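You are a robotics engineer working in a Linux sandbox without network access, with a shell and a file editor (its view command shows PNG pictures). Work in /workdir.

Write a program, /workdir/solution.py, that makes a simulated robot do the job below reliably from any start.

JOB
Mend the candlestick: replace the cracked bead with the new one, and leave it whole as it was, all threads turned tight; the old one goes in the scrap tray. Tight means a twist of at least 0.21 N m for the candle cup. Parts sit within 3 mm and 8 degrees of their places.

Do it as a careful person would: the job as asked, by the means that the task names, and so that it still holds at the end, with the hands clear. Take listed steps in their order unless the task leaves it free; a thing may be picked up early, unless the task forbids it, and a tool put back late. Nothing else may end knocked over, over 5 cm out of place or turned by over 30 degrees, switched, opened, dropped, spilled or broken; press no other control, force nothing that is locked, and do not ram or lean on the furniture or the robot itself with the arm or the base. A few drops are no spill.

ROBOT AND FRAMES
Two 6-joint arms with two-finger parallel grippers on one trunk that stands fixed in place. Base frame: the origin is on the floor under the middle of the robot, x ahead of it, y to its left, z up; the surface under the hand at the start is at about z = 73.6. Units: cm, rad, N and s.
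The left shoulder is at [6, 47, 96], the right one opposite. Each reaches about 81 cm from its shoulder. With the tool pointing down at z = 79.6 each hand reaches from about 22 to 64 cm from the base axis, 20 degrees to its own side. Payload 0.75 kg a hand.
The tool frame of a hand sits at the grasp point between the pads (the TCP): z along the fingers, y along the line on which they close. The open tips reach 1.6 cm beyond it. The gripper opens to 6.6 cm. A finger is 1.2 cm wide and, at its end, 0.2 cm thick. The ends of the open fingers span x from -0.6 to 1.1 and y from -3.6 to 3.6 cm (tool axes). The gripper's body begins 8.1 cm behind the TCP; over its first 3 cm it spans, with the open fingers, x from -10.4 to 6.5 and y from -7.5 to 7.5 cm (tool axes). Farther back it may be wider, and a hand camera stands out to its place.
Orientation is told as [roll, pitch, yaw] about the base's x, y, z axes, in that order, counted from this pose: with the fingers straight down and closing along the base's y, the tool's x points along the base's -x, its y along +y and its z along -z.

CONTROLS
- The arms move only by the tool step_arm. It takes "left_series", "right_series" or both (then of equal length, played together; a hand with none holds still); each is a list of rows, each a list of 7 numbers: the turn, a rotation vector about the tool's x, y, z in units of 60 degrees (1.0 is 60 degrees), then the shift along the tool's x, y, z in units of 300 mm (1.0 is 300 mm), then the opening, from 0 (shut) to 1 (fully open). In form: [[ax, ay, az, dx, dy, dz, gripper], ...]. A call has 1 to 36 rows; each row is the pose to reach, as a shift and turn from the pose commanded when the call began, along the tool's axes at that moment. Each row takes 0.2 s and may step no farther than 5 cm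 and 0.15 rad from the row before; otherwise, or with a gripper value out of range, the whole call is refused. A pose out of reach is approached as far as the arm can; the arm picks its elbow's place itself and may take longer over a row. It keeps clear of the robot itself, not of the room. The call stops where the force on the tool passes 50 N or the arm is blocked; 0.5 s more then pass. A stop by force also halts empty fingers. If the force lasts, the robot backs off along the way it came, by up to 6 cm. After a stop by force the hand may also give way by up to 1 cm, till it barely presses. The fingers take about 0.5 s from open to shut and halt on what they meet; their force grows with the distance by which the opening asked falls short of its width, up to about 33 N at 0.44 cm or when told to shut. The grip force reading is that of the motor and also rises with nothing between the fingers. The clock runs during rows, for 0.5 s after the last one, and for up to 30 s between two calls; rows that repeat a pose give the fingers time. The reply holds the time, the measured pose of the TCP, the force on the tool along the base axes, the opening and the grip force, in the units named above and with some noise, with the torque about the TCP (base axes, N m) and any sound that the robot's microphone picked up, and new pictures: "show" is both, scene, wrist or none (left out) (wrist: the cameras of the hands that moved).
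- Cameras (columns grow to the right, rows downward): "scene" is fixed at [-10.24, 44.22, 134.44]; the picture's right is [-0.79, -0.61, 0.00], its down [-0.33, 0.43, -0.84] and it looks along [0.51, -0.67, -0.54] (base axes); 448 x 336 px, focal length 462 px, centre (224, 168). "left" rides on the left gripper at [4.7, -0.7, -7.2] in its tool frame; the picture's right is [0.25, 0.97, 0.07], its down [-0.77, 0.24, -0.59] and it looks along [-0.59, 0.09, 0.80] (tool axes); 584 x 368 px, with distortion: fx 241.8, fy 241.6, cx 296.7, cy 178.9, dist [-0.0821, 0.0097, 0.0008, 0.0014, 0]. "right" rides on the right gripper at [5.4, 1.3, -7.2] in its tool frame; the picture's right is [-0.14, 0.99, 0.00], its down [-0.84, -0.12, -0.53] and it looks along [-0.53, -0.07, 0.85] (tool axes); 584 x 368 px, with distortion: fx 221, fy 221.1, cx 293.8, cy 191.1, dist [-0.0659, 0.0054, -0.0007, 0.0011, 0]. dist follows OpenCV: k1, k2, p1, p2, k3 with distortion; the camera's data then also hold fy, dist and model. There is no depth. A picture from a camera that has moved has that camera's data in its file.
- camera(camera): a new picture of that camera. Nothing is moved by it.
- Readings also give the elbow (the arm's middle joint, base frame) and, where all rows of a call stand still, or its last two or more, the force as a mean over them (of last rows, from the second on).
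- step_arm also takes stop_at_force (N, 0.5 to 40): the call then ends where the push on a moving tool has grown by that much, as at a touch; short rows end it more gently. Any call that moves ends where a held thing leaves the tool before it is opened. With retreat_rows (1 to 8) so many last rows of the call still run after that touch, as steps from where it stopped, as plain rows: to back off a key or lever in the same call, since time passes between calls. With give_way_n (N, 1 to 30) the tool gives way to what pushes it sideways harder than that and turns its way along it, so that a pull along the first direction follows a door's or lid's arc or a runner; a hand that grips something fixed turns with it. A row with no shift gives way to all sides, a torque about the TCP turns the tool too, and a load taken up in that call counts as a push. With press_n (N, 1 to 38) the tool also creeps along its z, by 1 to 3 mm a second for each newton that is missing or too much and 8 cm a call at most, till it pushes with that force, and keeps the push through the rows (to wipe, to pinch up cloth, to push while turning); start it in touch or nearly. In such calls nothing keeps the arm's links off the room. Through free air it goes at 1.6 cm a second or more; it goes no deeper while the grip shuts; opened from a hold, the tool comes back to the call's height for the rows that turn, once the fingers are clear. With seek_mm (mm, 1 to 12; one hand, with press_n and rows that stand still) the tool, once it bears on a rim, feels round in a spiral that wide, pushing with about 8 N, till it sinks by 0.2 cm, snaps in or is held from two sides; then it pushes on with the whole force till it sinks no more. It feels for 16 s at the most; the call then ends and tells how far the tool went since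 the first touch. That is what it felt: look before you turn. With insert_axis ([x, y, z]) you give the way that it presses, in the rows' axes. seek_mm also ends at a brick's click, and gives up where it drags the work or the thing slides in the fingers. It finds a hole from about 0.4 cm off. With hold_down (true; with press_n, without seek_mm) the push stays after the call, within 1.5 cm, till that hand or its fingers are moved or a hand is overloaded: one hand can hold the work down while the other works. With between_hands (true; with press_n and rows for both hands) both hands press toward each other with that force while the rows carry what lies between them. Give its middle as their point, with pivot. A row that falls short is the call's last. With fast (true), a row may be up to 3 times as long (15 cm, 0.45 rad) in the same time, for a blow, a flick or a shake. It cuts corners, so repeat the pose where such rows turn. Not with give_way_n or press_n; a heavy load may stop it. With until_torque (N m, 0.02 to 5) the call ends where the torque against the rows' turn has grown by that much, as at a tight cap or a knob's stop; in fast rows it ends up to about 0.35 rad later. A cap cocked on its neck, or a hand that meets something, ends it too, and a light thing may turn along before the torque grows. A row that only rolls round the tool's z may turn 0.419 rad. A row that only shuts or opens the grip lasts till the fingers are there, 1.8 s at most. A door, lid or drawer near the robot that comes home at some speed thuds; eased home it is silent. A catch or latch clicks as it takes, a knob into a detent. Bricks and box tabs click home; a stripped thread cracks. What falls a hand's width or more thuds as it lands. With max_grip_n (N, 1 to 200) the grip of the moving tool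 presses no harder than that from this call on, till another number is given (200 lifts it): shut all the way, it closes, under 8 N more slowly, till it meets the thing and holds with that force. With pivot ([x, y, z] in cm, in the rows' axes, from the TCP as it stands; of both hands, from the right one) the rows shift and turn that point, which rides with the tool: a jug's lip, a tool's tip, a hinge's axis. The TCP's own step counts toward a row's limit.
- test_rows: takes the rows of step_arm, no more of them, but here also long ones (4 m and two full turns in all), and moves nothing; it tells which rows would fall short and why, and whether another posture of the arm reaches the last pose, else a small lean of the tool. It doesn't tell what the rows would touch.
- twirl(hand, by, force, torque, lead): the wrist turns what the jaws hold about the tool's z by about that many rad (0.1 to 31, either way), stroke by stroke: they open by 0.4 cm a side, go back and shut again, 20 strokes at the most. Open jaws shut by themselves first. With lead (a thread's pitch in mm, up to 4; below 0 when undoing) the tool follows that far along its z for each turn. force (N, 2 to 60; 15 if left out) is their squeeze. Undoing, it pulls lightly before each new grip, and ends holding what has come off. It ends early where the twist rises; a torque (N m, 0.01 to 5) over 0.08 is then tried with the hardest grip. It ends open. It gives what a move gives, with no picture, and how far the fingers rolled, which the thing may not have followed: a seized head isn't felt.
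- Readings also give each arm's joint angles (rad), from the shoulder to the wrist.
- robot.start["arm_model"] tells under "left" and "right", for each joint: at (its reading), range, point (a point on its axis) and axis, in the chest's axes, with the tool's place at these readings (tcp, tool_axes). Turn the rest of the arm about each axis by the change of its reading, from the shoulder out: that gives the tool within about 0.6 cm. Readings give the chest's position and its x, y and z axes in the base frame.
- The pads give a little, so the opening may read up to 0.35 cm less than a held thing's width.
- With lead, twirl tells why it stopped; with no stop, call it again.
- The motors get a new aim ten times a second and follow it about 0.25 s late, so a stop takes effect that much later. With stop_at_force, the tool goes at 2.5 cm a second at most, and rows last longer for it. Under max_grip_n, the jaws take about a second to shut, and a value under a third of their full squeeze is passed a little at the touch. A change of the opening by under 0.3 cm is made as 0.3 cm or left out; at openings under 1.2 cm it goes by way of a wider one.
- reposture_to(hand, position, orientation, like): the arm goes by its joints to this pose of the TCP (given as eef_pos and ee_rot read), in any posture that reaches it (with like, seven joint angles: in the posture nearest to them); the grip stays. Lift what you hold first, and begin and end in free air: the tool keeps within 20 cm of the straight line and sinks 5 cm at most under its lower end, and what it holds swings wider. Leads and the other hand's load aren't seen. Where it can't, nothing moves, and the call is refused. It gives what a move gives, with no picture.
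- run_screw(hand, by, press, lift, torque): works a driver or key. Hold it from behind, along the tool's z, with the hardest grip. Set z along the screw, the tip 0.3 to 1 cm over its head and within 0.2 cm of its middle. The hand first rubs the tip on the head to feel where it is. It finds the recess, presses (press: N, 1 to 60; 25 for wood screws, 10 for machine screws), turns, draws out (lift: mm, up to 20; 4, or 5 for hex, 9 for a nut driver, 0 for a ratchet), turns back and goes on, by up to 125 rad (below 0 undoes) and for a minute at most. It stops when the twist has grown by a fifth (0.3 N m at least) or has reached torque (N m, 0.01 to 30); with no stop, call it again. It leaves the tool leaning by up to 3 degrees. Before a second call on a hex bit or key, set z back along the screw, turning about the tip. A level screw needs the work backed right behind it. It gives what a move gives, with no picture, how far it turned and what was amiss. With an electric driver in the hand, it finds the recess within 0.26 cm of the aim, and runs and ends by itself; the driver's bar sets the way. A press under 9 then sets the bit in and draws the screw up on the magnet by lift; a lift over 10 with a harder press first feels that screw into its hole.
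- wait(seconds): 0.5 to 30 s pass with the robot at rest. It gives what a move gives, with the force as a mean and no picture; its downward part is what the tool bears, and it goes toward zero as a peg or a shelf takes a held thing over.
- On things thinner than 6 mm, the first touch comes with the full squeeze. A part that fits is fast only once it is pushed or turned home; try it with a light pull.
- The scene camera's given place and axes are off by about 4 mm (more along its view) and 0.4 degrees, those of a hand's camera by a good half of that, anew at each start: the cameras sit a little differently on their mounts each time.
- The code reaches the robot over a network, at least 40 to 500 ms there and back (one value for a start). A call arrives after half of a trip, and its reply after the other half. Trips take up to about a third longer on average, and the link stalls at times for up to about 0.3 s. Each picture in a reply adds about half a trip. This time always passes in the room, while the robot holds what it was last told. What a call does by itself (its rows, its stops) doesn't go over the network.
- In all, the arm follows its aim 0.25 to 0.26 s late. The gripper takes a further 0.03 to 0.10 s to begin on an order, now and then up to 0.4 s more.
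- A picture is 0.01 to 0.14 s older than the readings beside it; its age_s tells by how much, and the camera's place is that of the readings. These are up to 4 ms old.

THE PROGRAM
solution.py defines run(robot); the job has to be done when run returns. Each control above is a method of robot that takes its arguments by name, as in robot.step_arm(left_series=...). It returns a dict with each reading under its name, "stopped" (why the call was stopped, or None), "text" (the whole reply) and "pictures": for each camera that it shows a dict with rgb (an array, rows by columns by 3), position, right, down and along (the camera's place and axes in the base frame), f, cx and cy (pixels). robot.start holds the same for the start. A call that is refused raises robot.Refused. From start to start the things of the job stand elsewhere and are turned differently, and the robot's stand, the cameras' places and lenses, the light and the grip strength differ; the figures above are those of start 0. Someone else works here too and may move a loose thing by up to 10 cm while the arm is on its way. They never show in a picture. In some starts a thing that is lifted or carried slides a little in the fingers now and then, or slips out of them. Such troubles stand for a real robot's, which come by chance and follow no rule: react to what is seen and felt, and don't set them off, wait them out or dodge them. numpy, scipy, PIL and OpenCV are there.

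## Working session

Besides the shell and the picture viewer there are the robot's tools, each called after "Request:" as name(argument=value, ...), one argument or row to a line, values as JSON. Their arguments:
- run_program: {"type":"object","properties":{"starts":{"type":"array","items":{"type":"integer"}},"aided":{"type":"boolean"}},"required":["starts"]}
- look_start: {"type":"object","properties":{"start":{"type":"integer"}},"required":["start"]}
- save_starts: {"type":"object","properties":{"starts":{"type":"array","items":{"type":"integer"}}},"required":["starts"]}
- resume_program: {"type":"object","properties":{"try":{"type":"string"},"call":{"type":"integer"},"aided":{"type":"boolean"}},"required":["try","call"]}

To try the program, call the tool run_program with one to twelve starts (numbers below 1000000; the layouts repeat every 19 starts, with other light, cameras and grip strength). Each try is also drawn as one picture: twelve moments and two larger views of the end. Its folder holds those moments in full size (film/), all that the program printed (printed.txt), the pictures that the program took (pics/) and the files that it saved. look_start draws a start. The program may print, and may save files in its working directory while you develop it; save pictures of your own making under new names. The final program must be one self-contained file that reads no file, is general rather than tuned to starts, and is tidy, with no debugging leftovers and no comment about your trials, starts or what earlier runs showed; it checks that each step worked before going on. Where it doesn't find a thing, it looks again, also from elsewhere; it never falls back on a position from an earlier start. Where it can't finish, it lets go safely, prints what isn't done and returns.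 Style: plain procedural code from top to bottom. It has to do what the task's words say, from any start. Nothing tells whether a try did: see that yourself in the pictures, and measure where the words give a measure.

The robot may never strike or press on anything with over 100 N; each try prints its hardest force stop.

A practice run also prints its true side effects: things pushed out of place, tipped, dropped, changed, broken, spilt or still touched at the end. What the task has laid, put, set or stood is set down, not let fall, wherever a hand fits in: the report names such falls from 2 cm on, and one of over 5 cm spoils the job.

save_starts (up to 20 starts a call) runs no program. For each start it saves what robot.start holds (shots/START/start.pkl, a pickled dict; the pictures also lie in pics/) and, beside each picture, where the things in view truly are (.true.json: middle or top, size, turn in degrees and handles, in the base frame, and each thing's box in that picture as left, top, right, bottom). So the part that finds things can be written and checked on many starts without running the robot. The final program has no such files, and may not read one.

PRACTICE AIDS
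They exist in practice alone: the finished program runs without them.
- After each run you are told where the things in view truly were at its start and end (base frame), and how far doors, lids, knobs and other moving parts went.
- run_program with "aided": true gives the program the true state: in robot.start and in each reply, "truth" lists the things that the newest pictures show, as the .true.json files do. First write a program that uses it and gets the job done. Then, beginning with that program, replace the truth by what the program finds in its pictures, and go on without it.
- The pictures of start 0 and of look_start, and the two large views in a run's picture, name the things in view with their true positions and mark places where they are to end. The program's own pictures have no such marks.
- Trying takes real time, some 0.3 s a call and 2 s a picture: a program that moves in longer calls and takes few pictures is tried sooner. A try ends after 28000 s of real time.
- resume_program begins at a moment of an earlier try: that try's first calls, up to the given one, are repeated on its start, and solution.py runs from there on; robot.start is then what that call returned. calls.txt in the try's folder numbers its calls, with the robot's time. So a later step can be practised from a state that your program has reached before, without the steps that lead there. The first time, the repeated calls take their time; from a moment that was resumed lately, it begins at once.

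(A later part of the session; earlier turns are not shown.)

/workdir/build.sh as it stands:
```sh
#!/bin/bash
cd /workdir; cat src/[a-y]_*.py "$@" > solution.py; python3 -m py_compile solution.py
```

```bash
cd /workdir && cat src/g_handle.py
```

```text
# ---------------------------------------------------------------- handling

def pinch(hand, name, measure="radius"):
    width = set_grip(hand, 0)
    require(-0.6 < width - 2 * size(name, measure) < 0.3, f"the fingers didn't close on the {name}")


def take_hold(hand, name, thing):
    """Shut the fingers on the part, and note how it sits in them."""
    pinch(hand, name, "half" if abs(thing["axis"] @ pose(hand)[1][:, 1]) > 0.7 else "radius")
    tcp, tool = pose(hand)
    arms[hand]["load"] = dict(name=name, at=(thing["at"] - tcp) @ tool * [1, 0, 1], axis=thing["axis"] @ tool)
    world["loose"].pop(name, None)
    look(hand)


def let_go(hand, height=4.0, gap=1.4):
    """Ease off, open the fingers and draw them up clear of the part."""
    arm = arms[hand]
    move(hand, *pose(hand))
    arm["load"] = None
    set_grip(hand, world["reply"][hand + "_width"] + gap)
    rise(hand, height, 0.3)
    arm["grip"] = 1.0


def aim_load(hand, centre, tool):
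    """The tool pose that brings the middle of the carried part to this place."""
    return centre - tool @ arms[hand]["load"]["at"], tool


def lower(hand, centre, tool):
    """Let the carried part down slowly, till its middle is at this place or something bears it."""
    for _ in range(14):
        height = carried(hand)["at"][2] - centre[2]
        if height < 0.08 or push(hand) > 6:
            break
        move(hand, *aim_load(hand, centre + max(height - 2.0, height / 2 - 0.4) * UP, tool), 0.2)
    return carried(hand)["at"][2] - centre[2]


def pick_up(hand, name, tool):
    """Close in on a loose part, measuring it again on the way, and lift it."""
    thing = world["loose"][name]
    world["tried"].append(tool)
    travel(hand, thing["at"] - tool @ HOLD + 9 * UP, tool)
    for height, step in ((4.5, 0.8), (0.5, 0.4), (0.0, 0.3), (None, None)):
        thing = fit([without(look(hand), world["stick"], 1)], thing, (0.5, 0.05, 0.003))
        require(thing["match"] > 0.4, f"the {name} isn't where it lay")
        if step:
            move(hand, thing["at"] - tool @ HOLD + height * UP, tool, step)
    settle(hand, thing["at"] - tool @ HOLD, tool)
    for _ in range(3):
        if push(hand) > 4:  # fingertips that bear on the felt would drag the board along
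            move(hand, pose(hand)[0] + 0.15 * UP, tool, 0.2)
    take_hold(hand, name, thing)
    world["tried"].clear()
    rise(hand, 3.0, 0.6)


def set_down(hand, centre, tool):
    """Stand the carried part on the felt or in the tray, once the place is seen to be free."""
    name, tray = arms[hand]["load"]["name"], in_tray(centre)
    travel(hand, *aim_load(hand, centre + 11 * UP, tool))
    view = look(hand)
    pixels = project(view, centre - size(name, "half") * UP + np.array([0.7 * CIRCLE, 1.4 * CIRCLE, 2.1 * CIRCLE]))
    if np.mean(sample((1 - view["red" if tray else "grey"]) * view["free"], pixels)) < 0.3:
        move(hand, *aim_load(hand, centre + 3 * UP, tool), 1.0)
        look(hand)
        if lower(hand, centre, tool) < 1.0:
            world["loose"][name] = carried(hand)
            return let_go(hand, gap=0.9 if tray else 1.4)
    world["room"] = world["room"][norm(world["room"] - centre[:2]) > 5]
    raise RuntimeError(f"the place for the {name} isn't free")


def reach_for_rod(hand, seat, tool):
    """Bring the open fingers down round the rod, to this height over the board."""
    travel(hand, world["stick"]["at"] + (world["height"] - 1) * UP, tool)
    for height in (seat + 4.0, seat + 0.5):
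        move(hand, see_stick(look(hand)) + height * UP - tool @ HOLD, tool, 0.5)
    settle(hand, see_stick(look(hand)) + seat * UP - tool @ HOLD, tool)


def draw_nearer(hand, whole):
    """Lift the candlestick by its cup or by the rod's tip, and stand it where the hand reaches it from above."""
    require(not whole or world["undone"] < 20, "the candlestick stands too far off, with its cup loose")
    at = world["stick"]["at"]
    tool = stance(hand, at, 0, 18)
    reach_for_rod(hand, size("cup", "seat") - (0 if whole else 0.55), tool)
    require(set_grip(hand, 0) > (2.0 if whole else 0.1), "the fingers didn't close on the candlestick")
    goal = pose(hand)[0] - (distance(hand, at) - REACH + 1.3) * outward(hand, at)
    rise(hand, 1.2)
    for height in np.arange(1.2, -1.5, -0.3):
        move(hand, goal + height * UP, tool, 0.2)
        if push(hand) > 3 and pose(hand)[0][2] < goal[2] + 0.6:
            break
    let_go(hand)


def lift_off(hand, name):
    """Take the part between the open fingers and draw it up off the rod."""
    stick = see_stick(look(hand))
    thing = part(name, stick + world["scale"] * world["stick"]["parts"][-1][1] * UP)
    take_hold(hand, name, thing)
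    set_stack(PARTS[name]["level"] - 1)
    tool, clear = pose(hand)[1], on_rod(name)[1]
    for _ in range(10):
        height = carried(hand)["at"][2]
        if height > clear[2]:
            return
        move(hand, *aim_load(hand, np.r_[clear[:2], height + 1.6], tool), 0.2)
        foot = fit([look(hand)], world["stick"], (0.3, 2.0, 0.003))
        if foot["match"] > 0.4 and foot["at"][2] > stick[2] + 0.6:
            break
    lower(hand, thing["at"], tool)
    set_stack(PARTS[name]["level"])
    let_go(hand)
    raise RuntimeError(f"the {name} doesn't come off the rod")


def thread(hand, tool):
    """Guide the carried part's hole over the rod's tip, and let the part down on its seat."""
    name = arms[hand]["load"]["name"]
    tip = (world["scale"] * ROD_TOP + size(name, "half")) * UP
    tool = turn(np.cross(tool @ arms[hand]["load"]["axis"], UP)) @ tool
    travel(hand, *aim_load(hand, world["stick"]["at"] + tip + 3.5 * UP, tool))
    for nudge in [0 * UP, *(0.22 * CIRCLE[[0, 36, 18, 54]] @ tool.T * [1, 1, 0])]:
        touches = 0
        for _ in range(14):
            goal = see_stick(look(hand)) + tip + nudge
            gap = carried(hand)["at"] - goal
            if gap[2] < -0.45 and norm(gap[:2]) < 0.6:
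                rest = lower(hand, np.r_[carried(hand)["at"][:2], on_rod(name)[0][2]], tool)
                if rest < 0.7:
                    set_stack(PARTS[name]["level"])
                    return
                break
            touches += push(hand) > 5
            if touches > 2:
                break
            sink = max(gap[2] / 2, 0.5) if norm(gap[:2]) < 0.15 or gap[2] > 1.2 else 0.0
            move(hand, *aim_load(hand, goal + (gap[2] - sink) * UP, tool), 0.25)
        rise(hand, goal[2] + 1.2 - carried(hand)["at"][2])
    raise RuntimeError(f"the {name} doesn't go on the rod")


# ---------------------------------------------------------------- the cup's thread

def wind(hand, spin):
    """Open, wind the wrist to this spin, and centre the wrist's axis on the rod."""
    move(hand, *pose(hand))
    set_grip(hand, 5.8)
    tcp = pose(hand)[0]
    tool = stance(hand, tcp, spin)
    roll(hand, arms[hand]["sense"] * (inverse(hand, tcp, tool, angles(hand)) - angles(hand))[5], 0.4)
    settle(hand, see_stick(look(hand)) + size("cup", "seat") * UP, tool)


def grip_cup(hand, spin, force):
    """Grip the cup anew and bear down through it, so that the foot can't turn on the felt."""
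    wind(hand, spin)
    pinch(hand, "cup")
    for _ in range(20):
        if push(hand) > force:
            return
        send(hand, [arms[hand]["aim"] + [0, 0.008 * share, 0, 0, 0, 0] for share in (0.5, 1, 1)])
    raise RuntimeError("the cup gives way under the hand")


def turn_cup(hand, angle, step, **options):
    """Turn the gripped cup, keeping count of its thread; tells whether the turn was cut short."""
    before = angles(hand)[5]
    stopped = roll(hand, angle, step, **options)["stopped"]
    world["undone"] = min(world["undone"] - arms[hand]["sense"] * (angles(hand)[5] - before), THREAD)
    set_stack(3)
    return stopped


def unscrew(hand):
    """Break the cup loose, then run it out of its thread."""
    world["undone"] = np.clip(world["undone"], 0, THREAD - 10)
    for force in PRESSES:
        grip_cup(hand, 60, force)
        turn_cup(hand, -0.7, 0.08)
        if twist(hand) > -0.13:
            break
    while world["undone"] < THREAD:
        grip_cup(hand, 150, 3)
        turn_cup(hand, -5.25, 0.3)
    wind(hand, 0)


def tighten(hand):
    """Run the cup down its thread, then nip it up till the twist beyond the wrist's own friction is at its mark."""
    idle = [0.05]
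    for _ in range(8):
        grip_cup(hand, -150, 6)
        if turn_cup(hand, 5.25, 0.15, until_torque=0.15) or twist(hand) > np.median(idle) + 0.12:
            break
        idle.append(twist(hand))
    for force, margin in zip(PRESSES, (1.4, 1.3, 1.25, 1.15)):
        grip_cup(hand, -60, force)
        twists = [0.0]
        for _ in range(12):
            turn_cup(hand, 0.06, 0.04)
            twists.append(twist(hand) - np.median(idle))
            if np.mean(twists[-2:]) > margin * TIGHT:
                return
    raise RuntimeError("the cup doesn't come tight")
```

```bash
cd /workdir && cat src/h_job.py; cat exp/log.py; cat tmp/tq.py
```

```text
# ---------------------------------------------------------------- the steps of the job

def on_top(name):
    """Look whether the part is on the rod; nothing may be above it or missing below it."""
    count = find_stick()
    if distance(worker(), world["stick"]["at"]) > REACH + 0.5 * (world["undone"] != 0):
        draw_nearer(worker(), count == 3)
        count = find_stick()
        require(distance(worker(), world["stick"]["at"]) < REACH, "the candlestick still stands too far off")
    require(PARTS[name]["level"] - count in (0, 1), "the rod doesn't carry what it should")
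    return count == PARTS[name]["level"]


def put_aside(hand):
    """Stand the carried part, as upright as it can be held, on a free place."""
    name, axis = arms[hand]["load"]["name"], arms[hand]["load"]["axis"]
    centre, lean = free_spot(name, hand), np.clip(np.degrees(np.arctan(axis[0] / axis[2])), -30, 40)
    options = grips(hand, name, [centre], SPINS, [lean]) or grips(hand, name, [centre], SPINS, LEANS)
    require(options, f"there is no room to put the {name} down")
    set_down(hand, centre, min(options, key=lambda option: option[0])[1])


def fetch(name, ends, care):
    """Pick up a loose part so that it can be held upright at these places; gives the tool axes for that.
    A part that lies tipped or out of reach is first stood up nearer, by either hand."""
    for limit in (11, 16, 20, 25, 30):
        thing = find_part(name)
        cost, hand, pick, put = plan(taker(name), name, thing["axis"], [thing["at"]], ends, care)
        if cost < limit + 15 * in_tray(ends[0]):
            pick_up(hand, name, pick)
            return put
        options = [plan(hand, name, thing["axis"], [thing["at"]], [free_spot(name, hand)], 0.8) for hand in HANDS]
        cost, hand, pick, put = min(options)
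        require(cost < np.inf, f"no hand gets at the {name}")
        pick_up(hand, name, pick)
        set_down(hand, free_spot(name, hand), put)
    raise RuntimeError(f"the {name} can't be got upright within reach")


def take_off(name):
    if on_top(name):
        hand = worker()
        reach_for_rod(hand, size(name, "seat"), stance(hand, world["stick"]["at"]))
        if name == "cup":
            unscrew(hand)
        lift_off(hand, name)
        put_aside(hand)


def take_out(name):
    """Take the part off the rod: straight to the tray where one hand reaches both, else onto the felt."""
    if on_top(name):
        centre = resting(name, world["rim"].mean(0))
        cost, hand, pick, put = min(plan(hand, name, UP, on_rod(name), [centre], 0.3) for hand in HANDS)
        if cost < (15 if distance(taker(name), free_spot(name, worker())) < 60 else 60):
            reach_for_rod(hand, size(name, "seat"), pick)
            lift_off(hand, name)
            set_down(hand, centre, put)
        else:
            take_off(name)


def scrap(name):
    """See that the loose part lies in the tray, and bring it there if it doesn't."""
    for _ in range(3):
        centre = resting(name, find_tray())
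        if in_tray(find_part(name)["at"]):
            return
        set_down(taker(name), centre, fetch(name, [centre], 0.15))
    raise RuntimeError(f"the {name} isn't in the tray")


def put_on(name):
    if not on_top(name):
        hand = worker()
        thread(hand, fetch(name, on_rod(name), 5))
        let_go(hand, on_rod(name)[1][2] + 3 - pose(hand)[0][2])
        require(on_top(name), f"the {name} isn't on the rod")
    world["loose"].pop(name, None)


def screw_on(name):
    put_on(name)
    hand = worker()
    reach_for_rod(hand, size(name, "seat"), stance(hand, world["stick"]["at"]))
    tighten(hand)
    let_go(hand, 5)
    if world["undone"] > 15:
        take_off(name)
        raise RuntimeError("the cup jammed before it was down")
    require(on_top(name), "the candlestick isn't whole")


def free_hands():
    """Put down what a hand still carries, and get the fingers clear."""
    for hand in HANDS:
        if arms[hand]["load"]:
            rise(hand, max(world["bench"] + 18 - pose(hand)[0][2], 1), 0.4)
            put_aside(hand)
        elif arms[hand]["grip"] < 1:
            let_go(hand)


def withdraw():
    for hand in HANDS:
        park(hand)


def attempt(title, step, *arguments):
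    """Do a step, beginning it again with free hands where it goes wrong; tells whether it got done."""
    for _ in range(6):
        try:
            free_hands()
            step(*arguments)
            return True
        except (RuntimeError, ValueError, cv2.error, world["robot"].Refused) as trouble:
            print(f"Trying to {title}: {trouble}.")
    return False


def run(robot):
    set_up(robot)
    steps = [("find the candlestick", survey),
             ("find the scrap tray", find_tray),
             ("find the new bead", find_part, "new bead"),
             ("unscrew the cup", take_off, "cup"),
             ("see the cup on the bench", find_part, "cup"),
             ("take off the upper blue bead", take_off, "blue bead"),
             ("see the blue bead on the bench", find_part, "blue bead"),
             ("take off the cracked bead", take_out, "cracked bead"),
             ("put the cracked bead in the tray", scrap, "cracked bead"),
             ("thread the new bead", put_on, "new bead"),
             ("thread the blue bead", put_on, "blue bead"),
             ("screw the cup on tight", screw_on, "cup")]
    left_over, stuck = [], False
    for title, step, *arguments in steps:
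        if stuck or not attempt(title, step, *arguments):
            left_over.append(title)
            stuck = stuck or step is not scrap
    if not attempt("get the hands clear", withdraw):
        left_over.append("get the hands clear")
    print(f"Not done: {', '.join(left_over)}." if left_over else "The candlestick is mended.")


import pickle,copy,time,sys,inspect,zlib
np.set_printoptions(precision=2,suppress=True,linewidth=200)
class Rec:
    def __init__(s,r): s.r=r;s.start=r.start;s.Refused=r.Refused;s.log=[dict(r.start,call='start')];s.states={}
    def __getattr__(s,n):
        def f(**k):
            fr=sys._getframe(1);st=[]
            while fr and fr.f_code.co_name not in('run','attempt'): 
                if fr.f_code.co_name!='wrapped':st.append(fr.f_code.co_name)
                fr=fr.f_back
            s.states[len(s.log)-1]=state()
            o=getattr(s.r,n)(**k);s.log.append(dict(o,call=n,args=k,stack=st[::-1]))
            extra=[l for l in o['text'].split('\n') if not l.startswith(('left_','right_','clock','chest','right joints','left joints','stops so far','head pan'))]
            if extra:note('   !',*extra)
            return o
        return f
def state(): return ({h:dict(a,load=a['load'] and dict(a['load'])) for h,a in arms.items()},{k:(dict(v) if k=='loose' else v) for k,v in world.items() if k not in('robot','reply')})
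NOTES=[]
def note(*a): NOTES.append(' '.join(map(str,(len(world['robot'].log)-1,*a))))
def tru(*names):
    return ' '.join(f"{t['name'].split()[-2][:4]}{t['centre']}t{t['tilt']}" for t in world['reply'].get('truth',[]) if any(n in t['name'] for n in names) and 'tilt' in t)
def short(v):
    if isinstance(v,dict) and 'at' in v: return f"<{v['at']} {v['axis'] if v['axis'][2]<.99 else ''} m{v.get('match',0):.2f}>"
    if isinstance(v,np.ndarray) and v.shape==(3,3): return f"R(az{np.degrees(np.arctan2(-v[1,0],-v[0,0])):.0f},lean{-np.degrees(np.arcsin(v[2,0])):.0f})"
    if isinstance(v,(tuple,list)): return '('+','.join(map(short,v))+')'
    if isinstance(v,dict): return '{}'
    if isinstance(v,float): return '%.2f'%v
    return str(v)
def trace(name,args=True):
    f=globals()[name]
    def wrapped(*a,**k):
        try: r=f(*a,**k)
        except RuntimeError as e: note(name,'FAILED',e);raise
        note(name,short(a) if args else '','->',short(r));return r
    globals()[name]=wrapped
for n in 'find_stick find_tray find_part plan lower pick_up set_down lift_off thread draw_nearer unscrew tighten take_off scrap put_on screw_on'.split():
    if n in globals():trace(n)
for n in 'calibrate survey'.split(): trace(n,False)
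_run=run
def run(robot):
    robot=Rec(robot);world['robot']=robot;t=time.time()
    try: (trial if 'trial' in globals() else _run)(robot)
    finally:
        robot.states[len(robot.log)-1]=state()
        pickle.dump(robot.log,open('log.pkl','wb'));pickle.dump(robot.states,open('states.pkl','wb'));open('notes.txt','w').write('\n'.join(NOTES)+'\n');print('real',round(time.time()-t),'cpu',round(time.process_time()))

def resume(robot,run,start,call):
    import glob
    a,w=pickle.load(open(glob.glob('/workdir/runs/%03d_start%d'%(run,start))[0]+'/states.pkl','rb'))[call]
    arms.update(a);world.update(w,robot=robot,reply=robot.start)
from lib import *
for d in sorted(sum((glob.glob('runs/%03d_*'%int(a)) for a in sys.argv[1:]),[])):
  L=loadrun(int(d[5:8]),int(d[14:]));o=[];u=[];mx=0
  for i,r in enumerate(L):
    if i: mx=max(mx,*(norm(np.array(r[h+'_contact_force'])) for h in HANDS))
    if i and 'turn_cup' in r['stack']:
        at(i);h=[k for k in r['args'] if 'series' in k][0][:-7];n=len(r['args'][h+'_series'])
        (o if 'tighten' in r['stack'] else u).append(('|' if n>3 else '')+'%.0f'%(100*twist(h)));p=push(h);und=world['undone']
  print(d[5:],'un',''.join(u[:3]),' on',' '.join(o),'press %.0f undone %.1f maxF %.0f'%(p,und,mx) if u else '')
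```

```bash
cd /workdir && ./build.sh exp/log.py && echo ok
```

```text
ok
```

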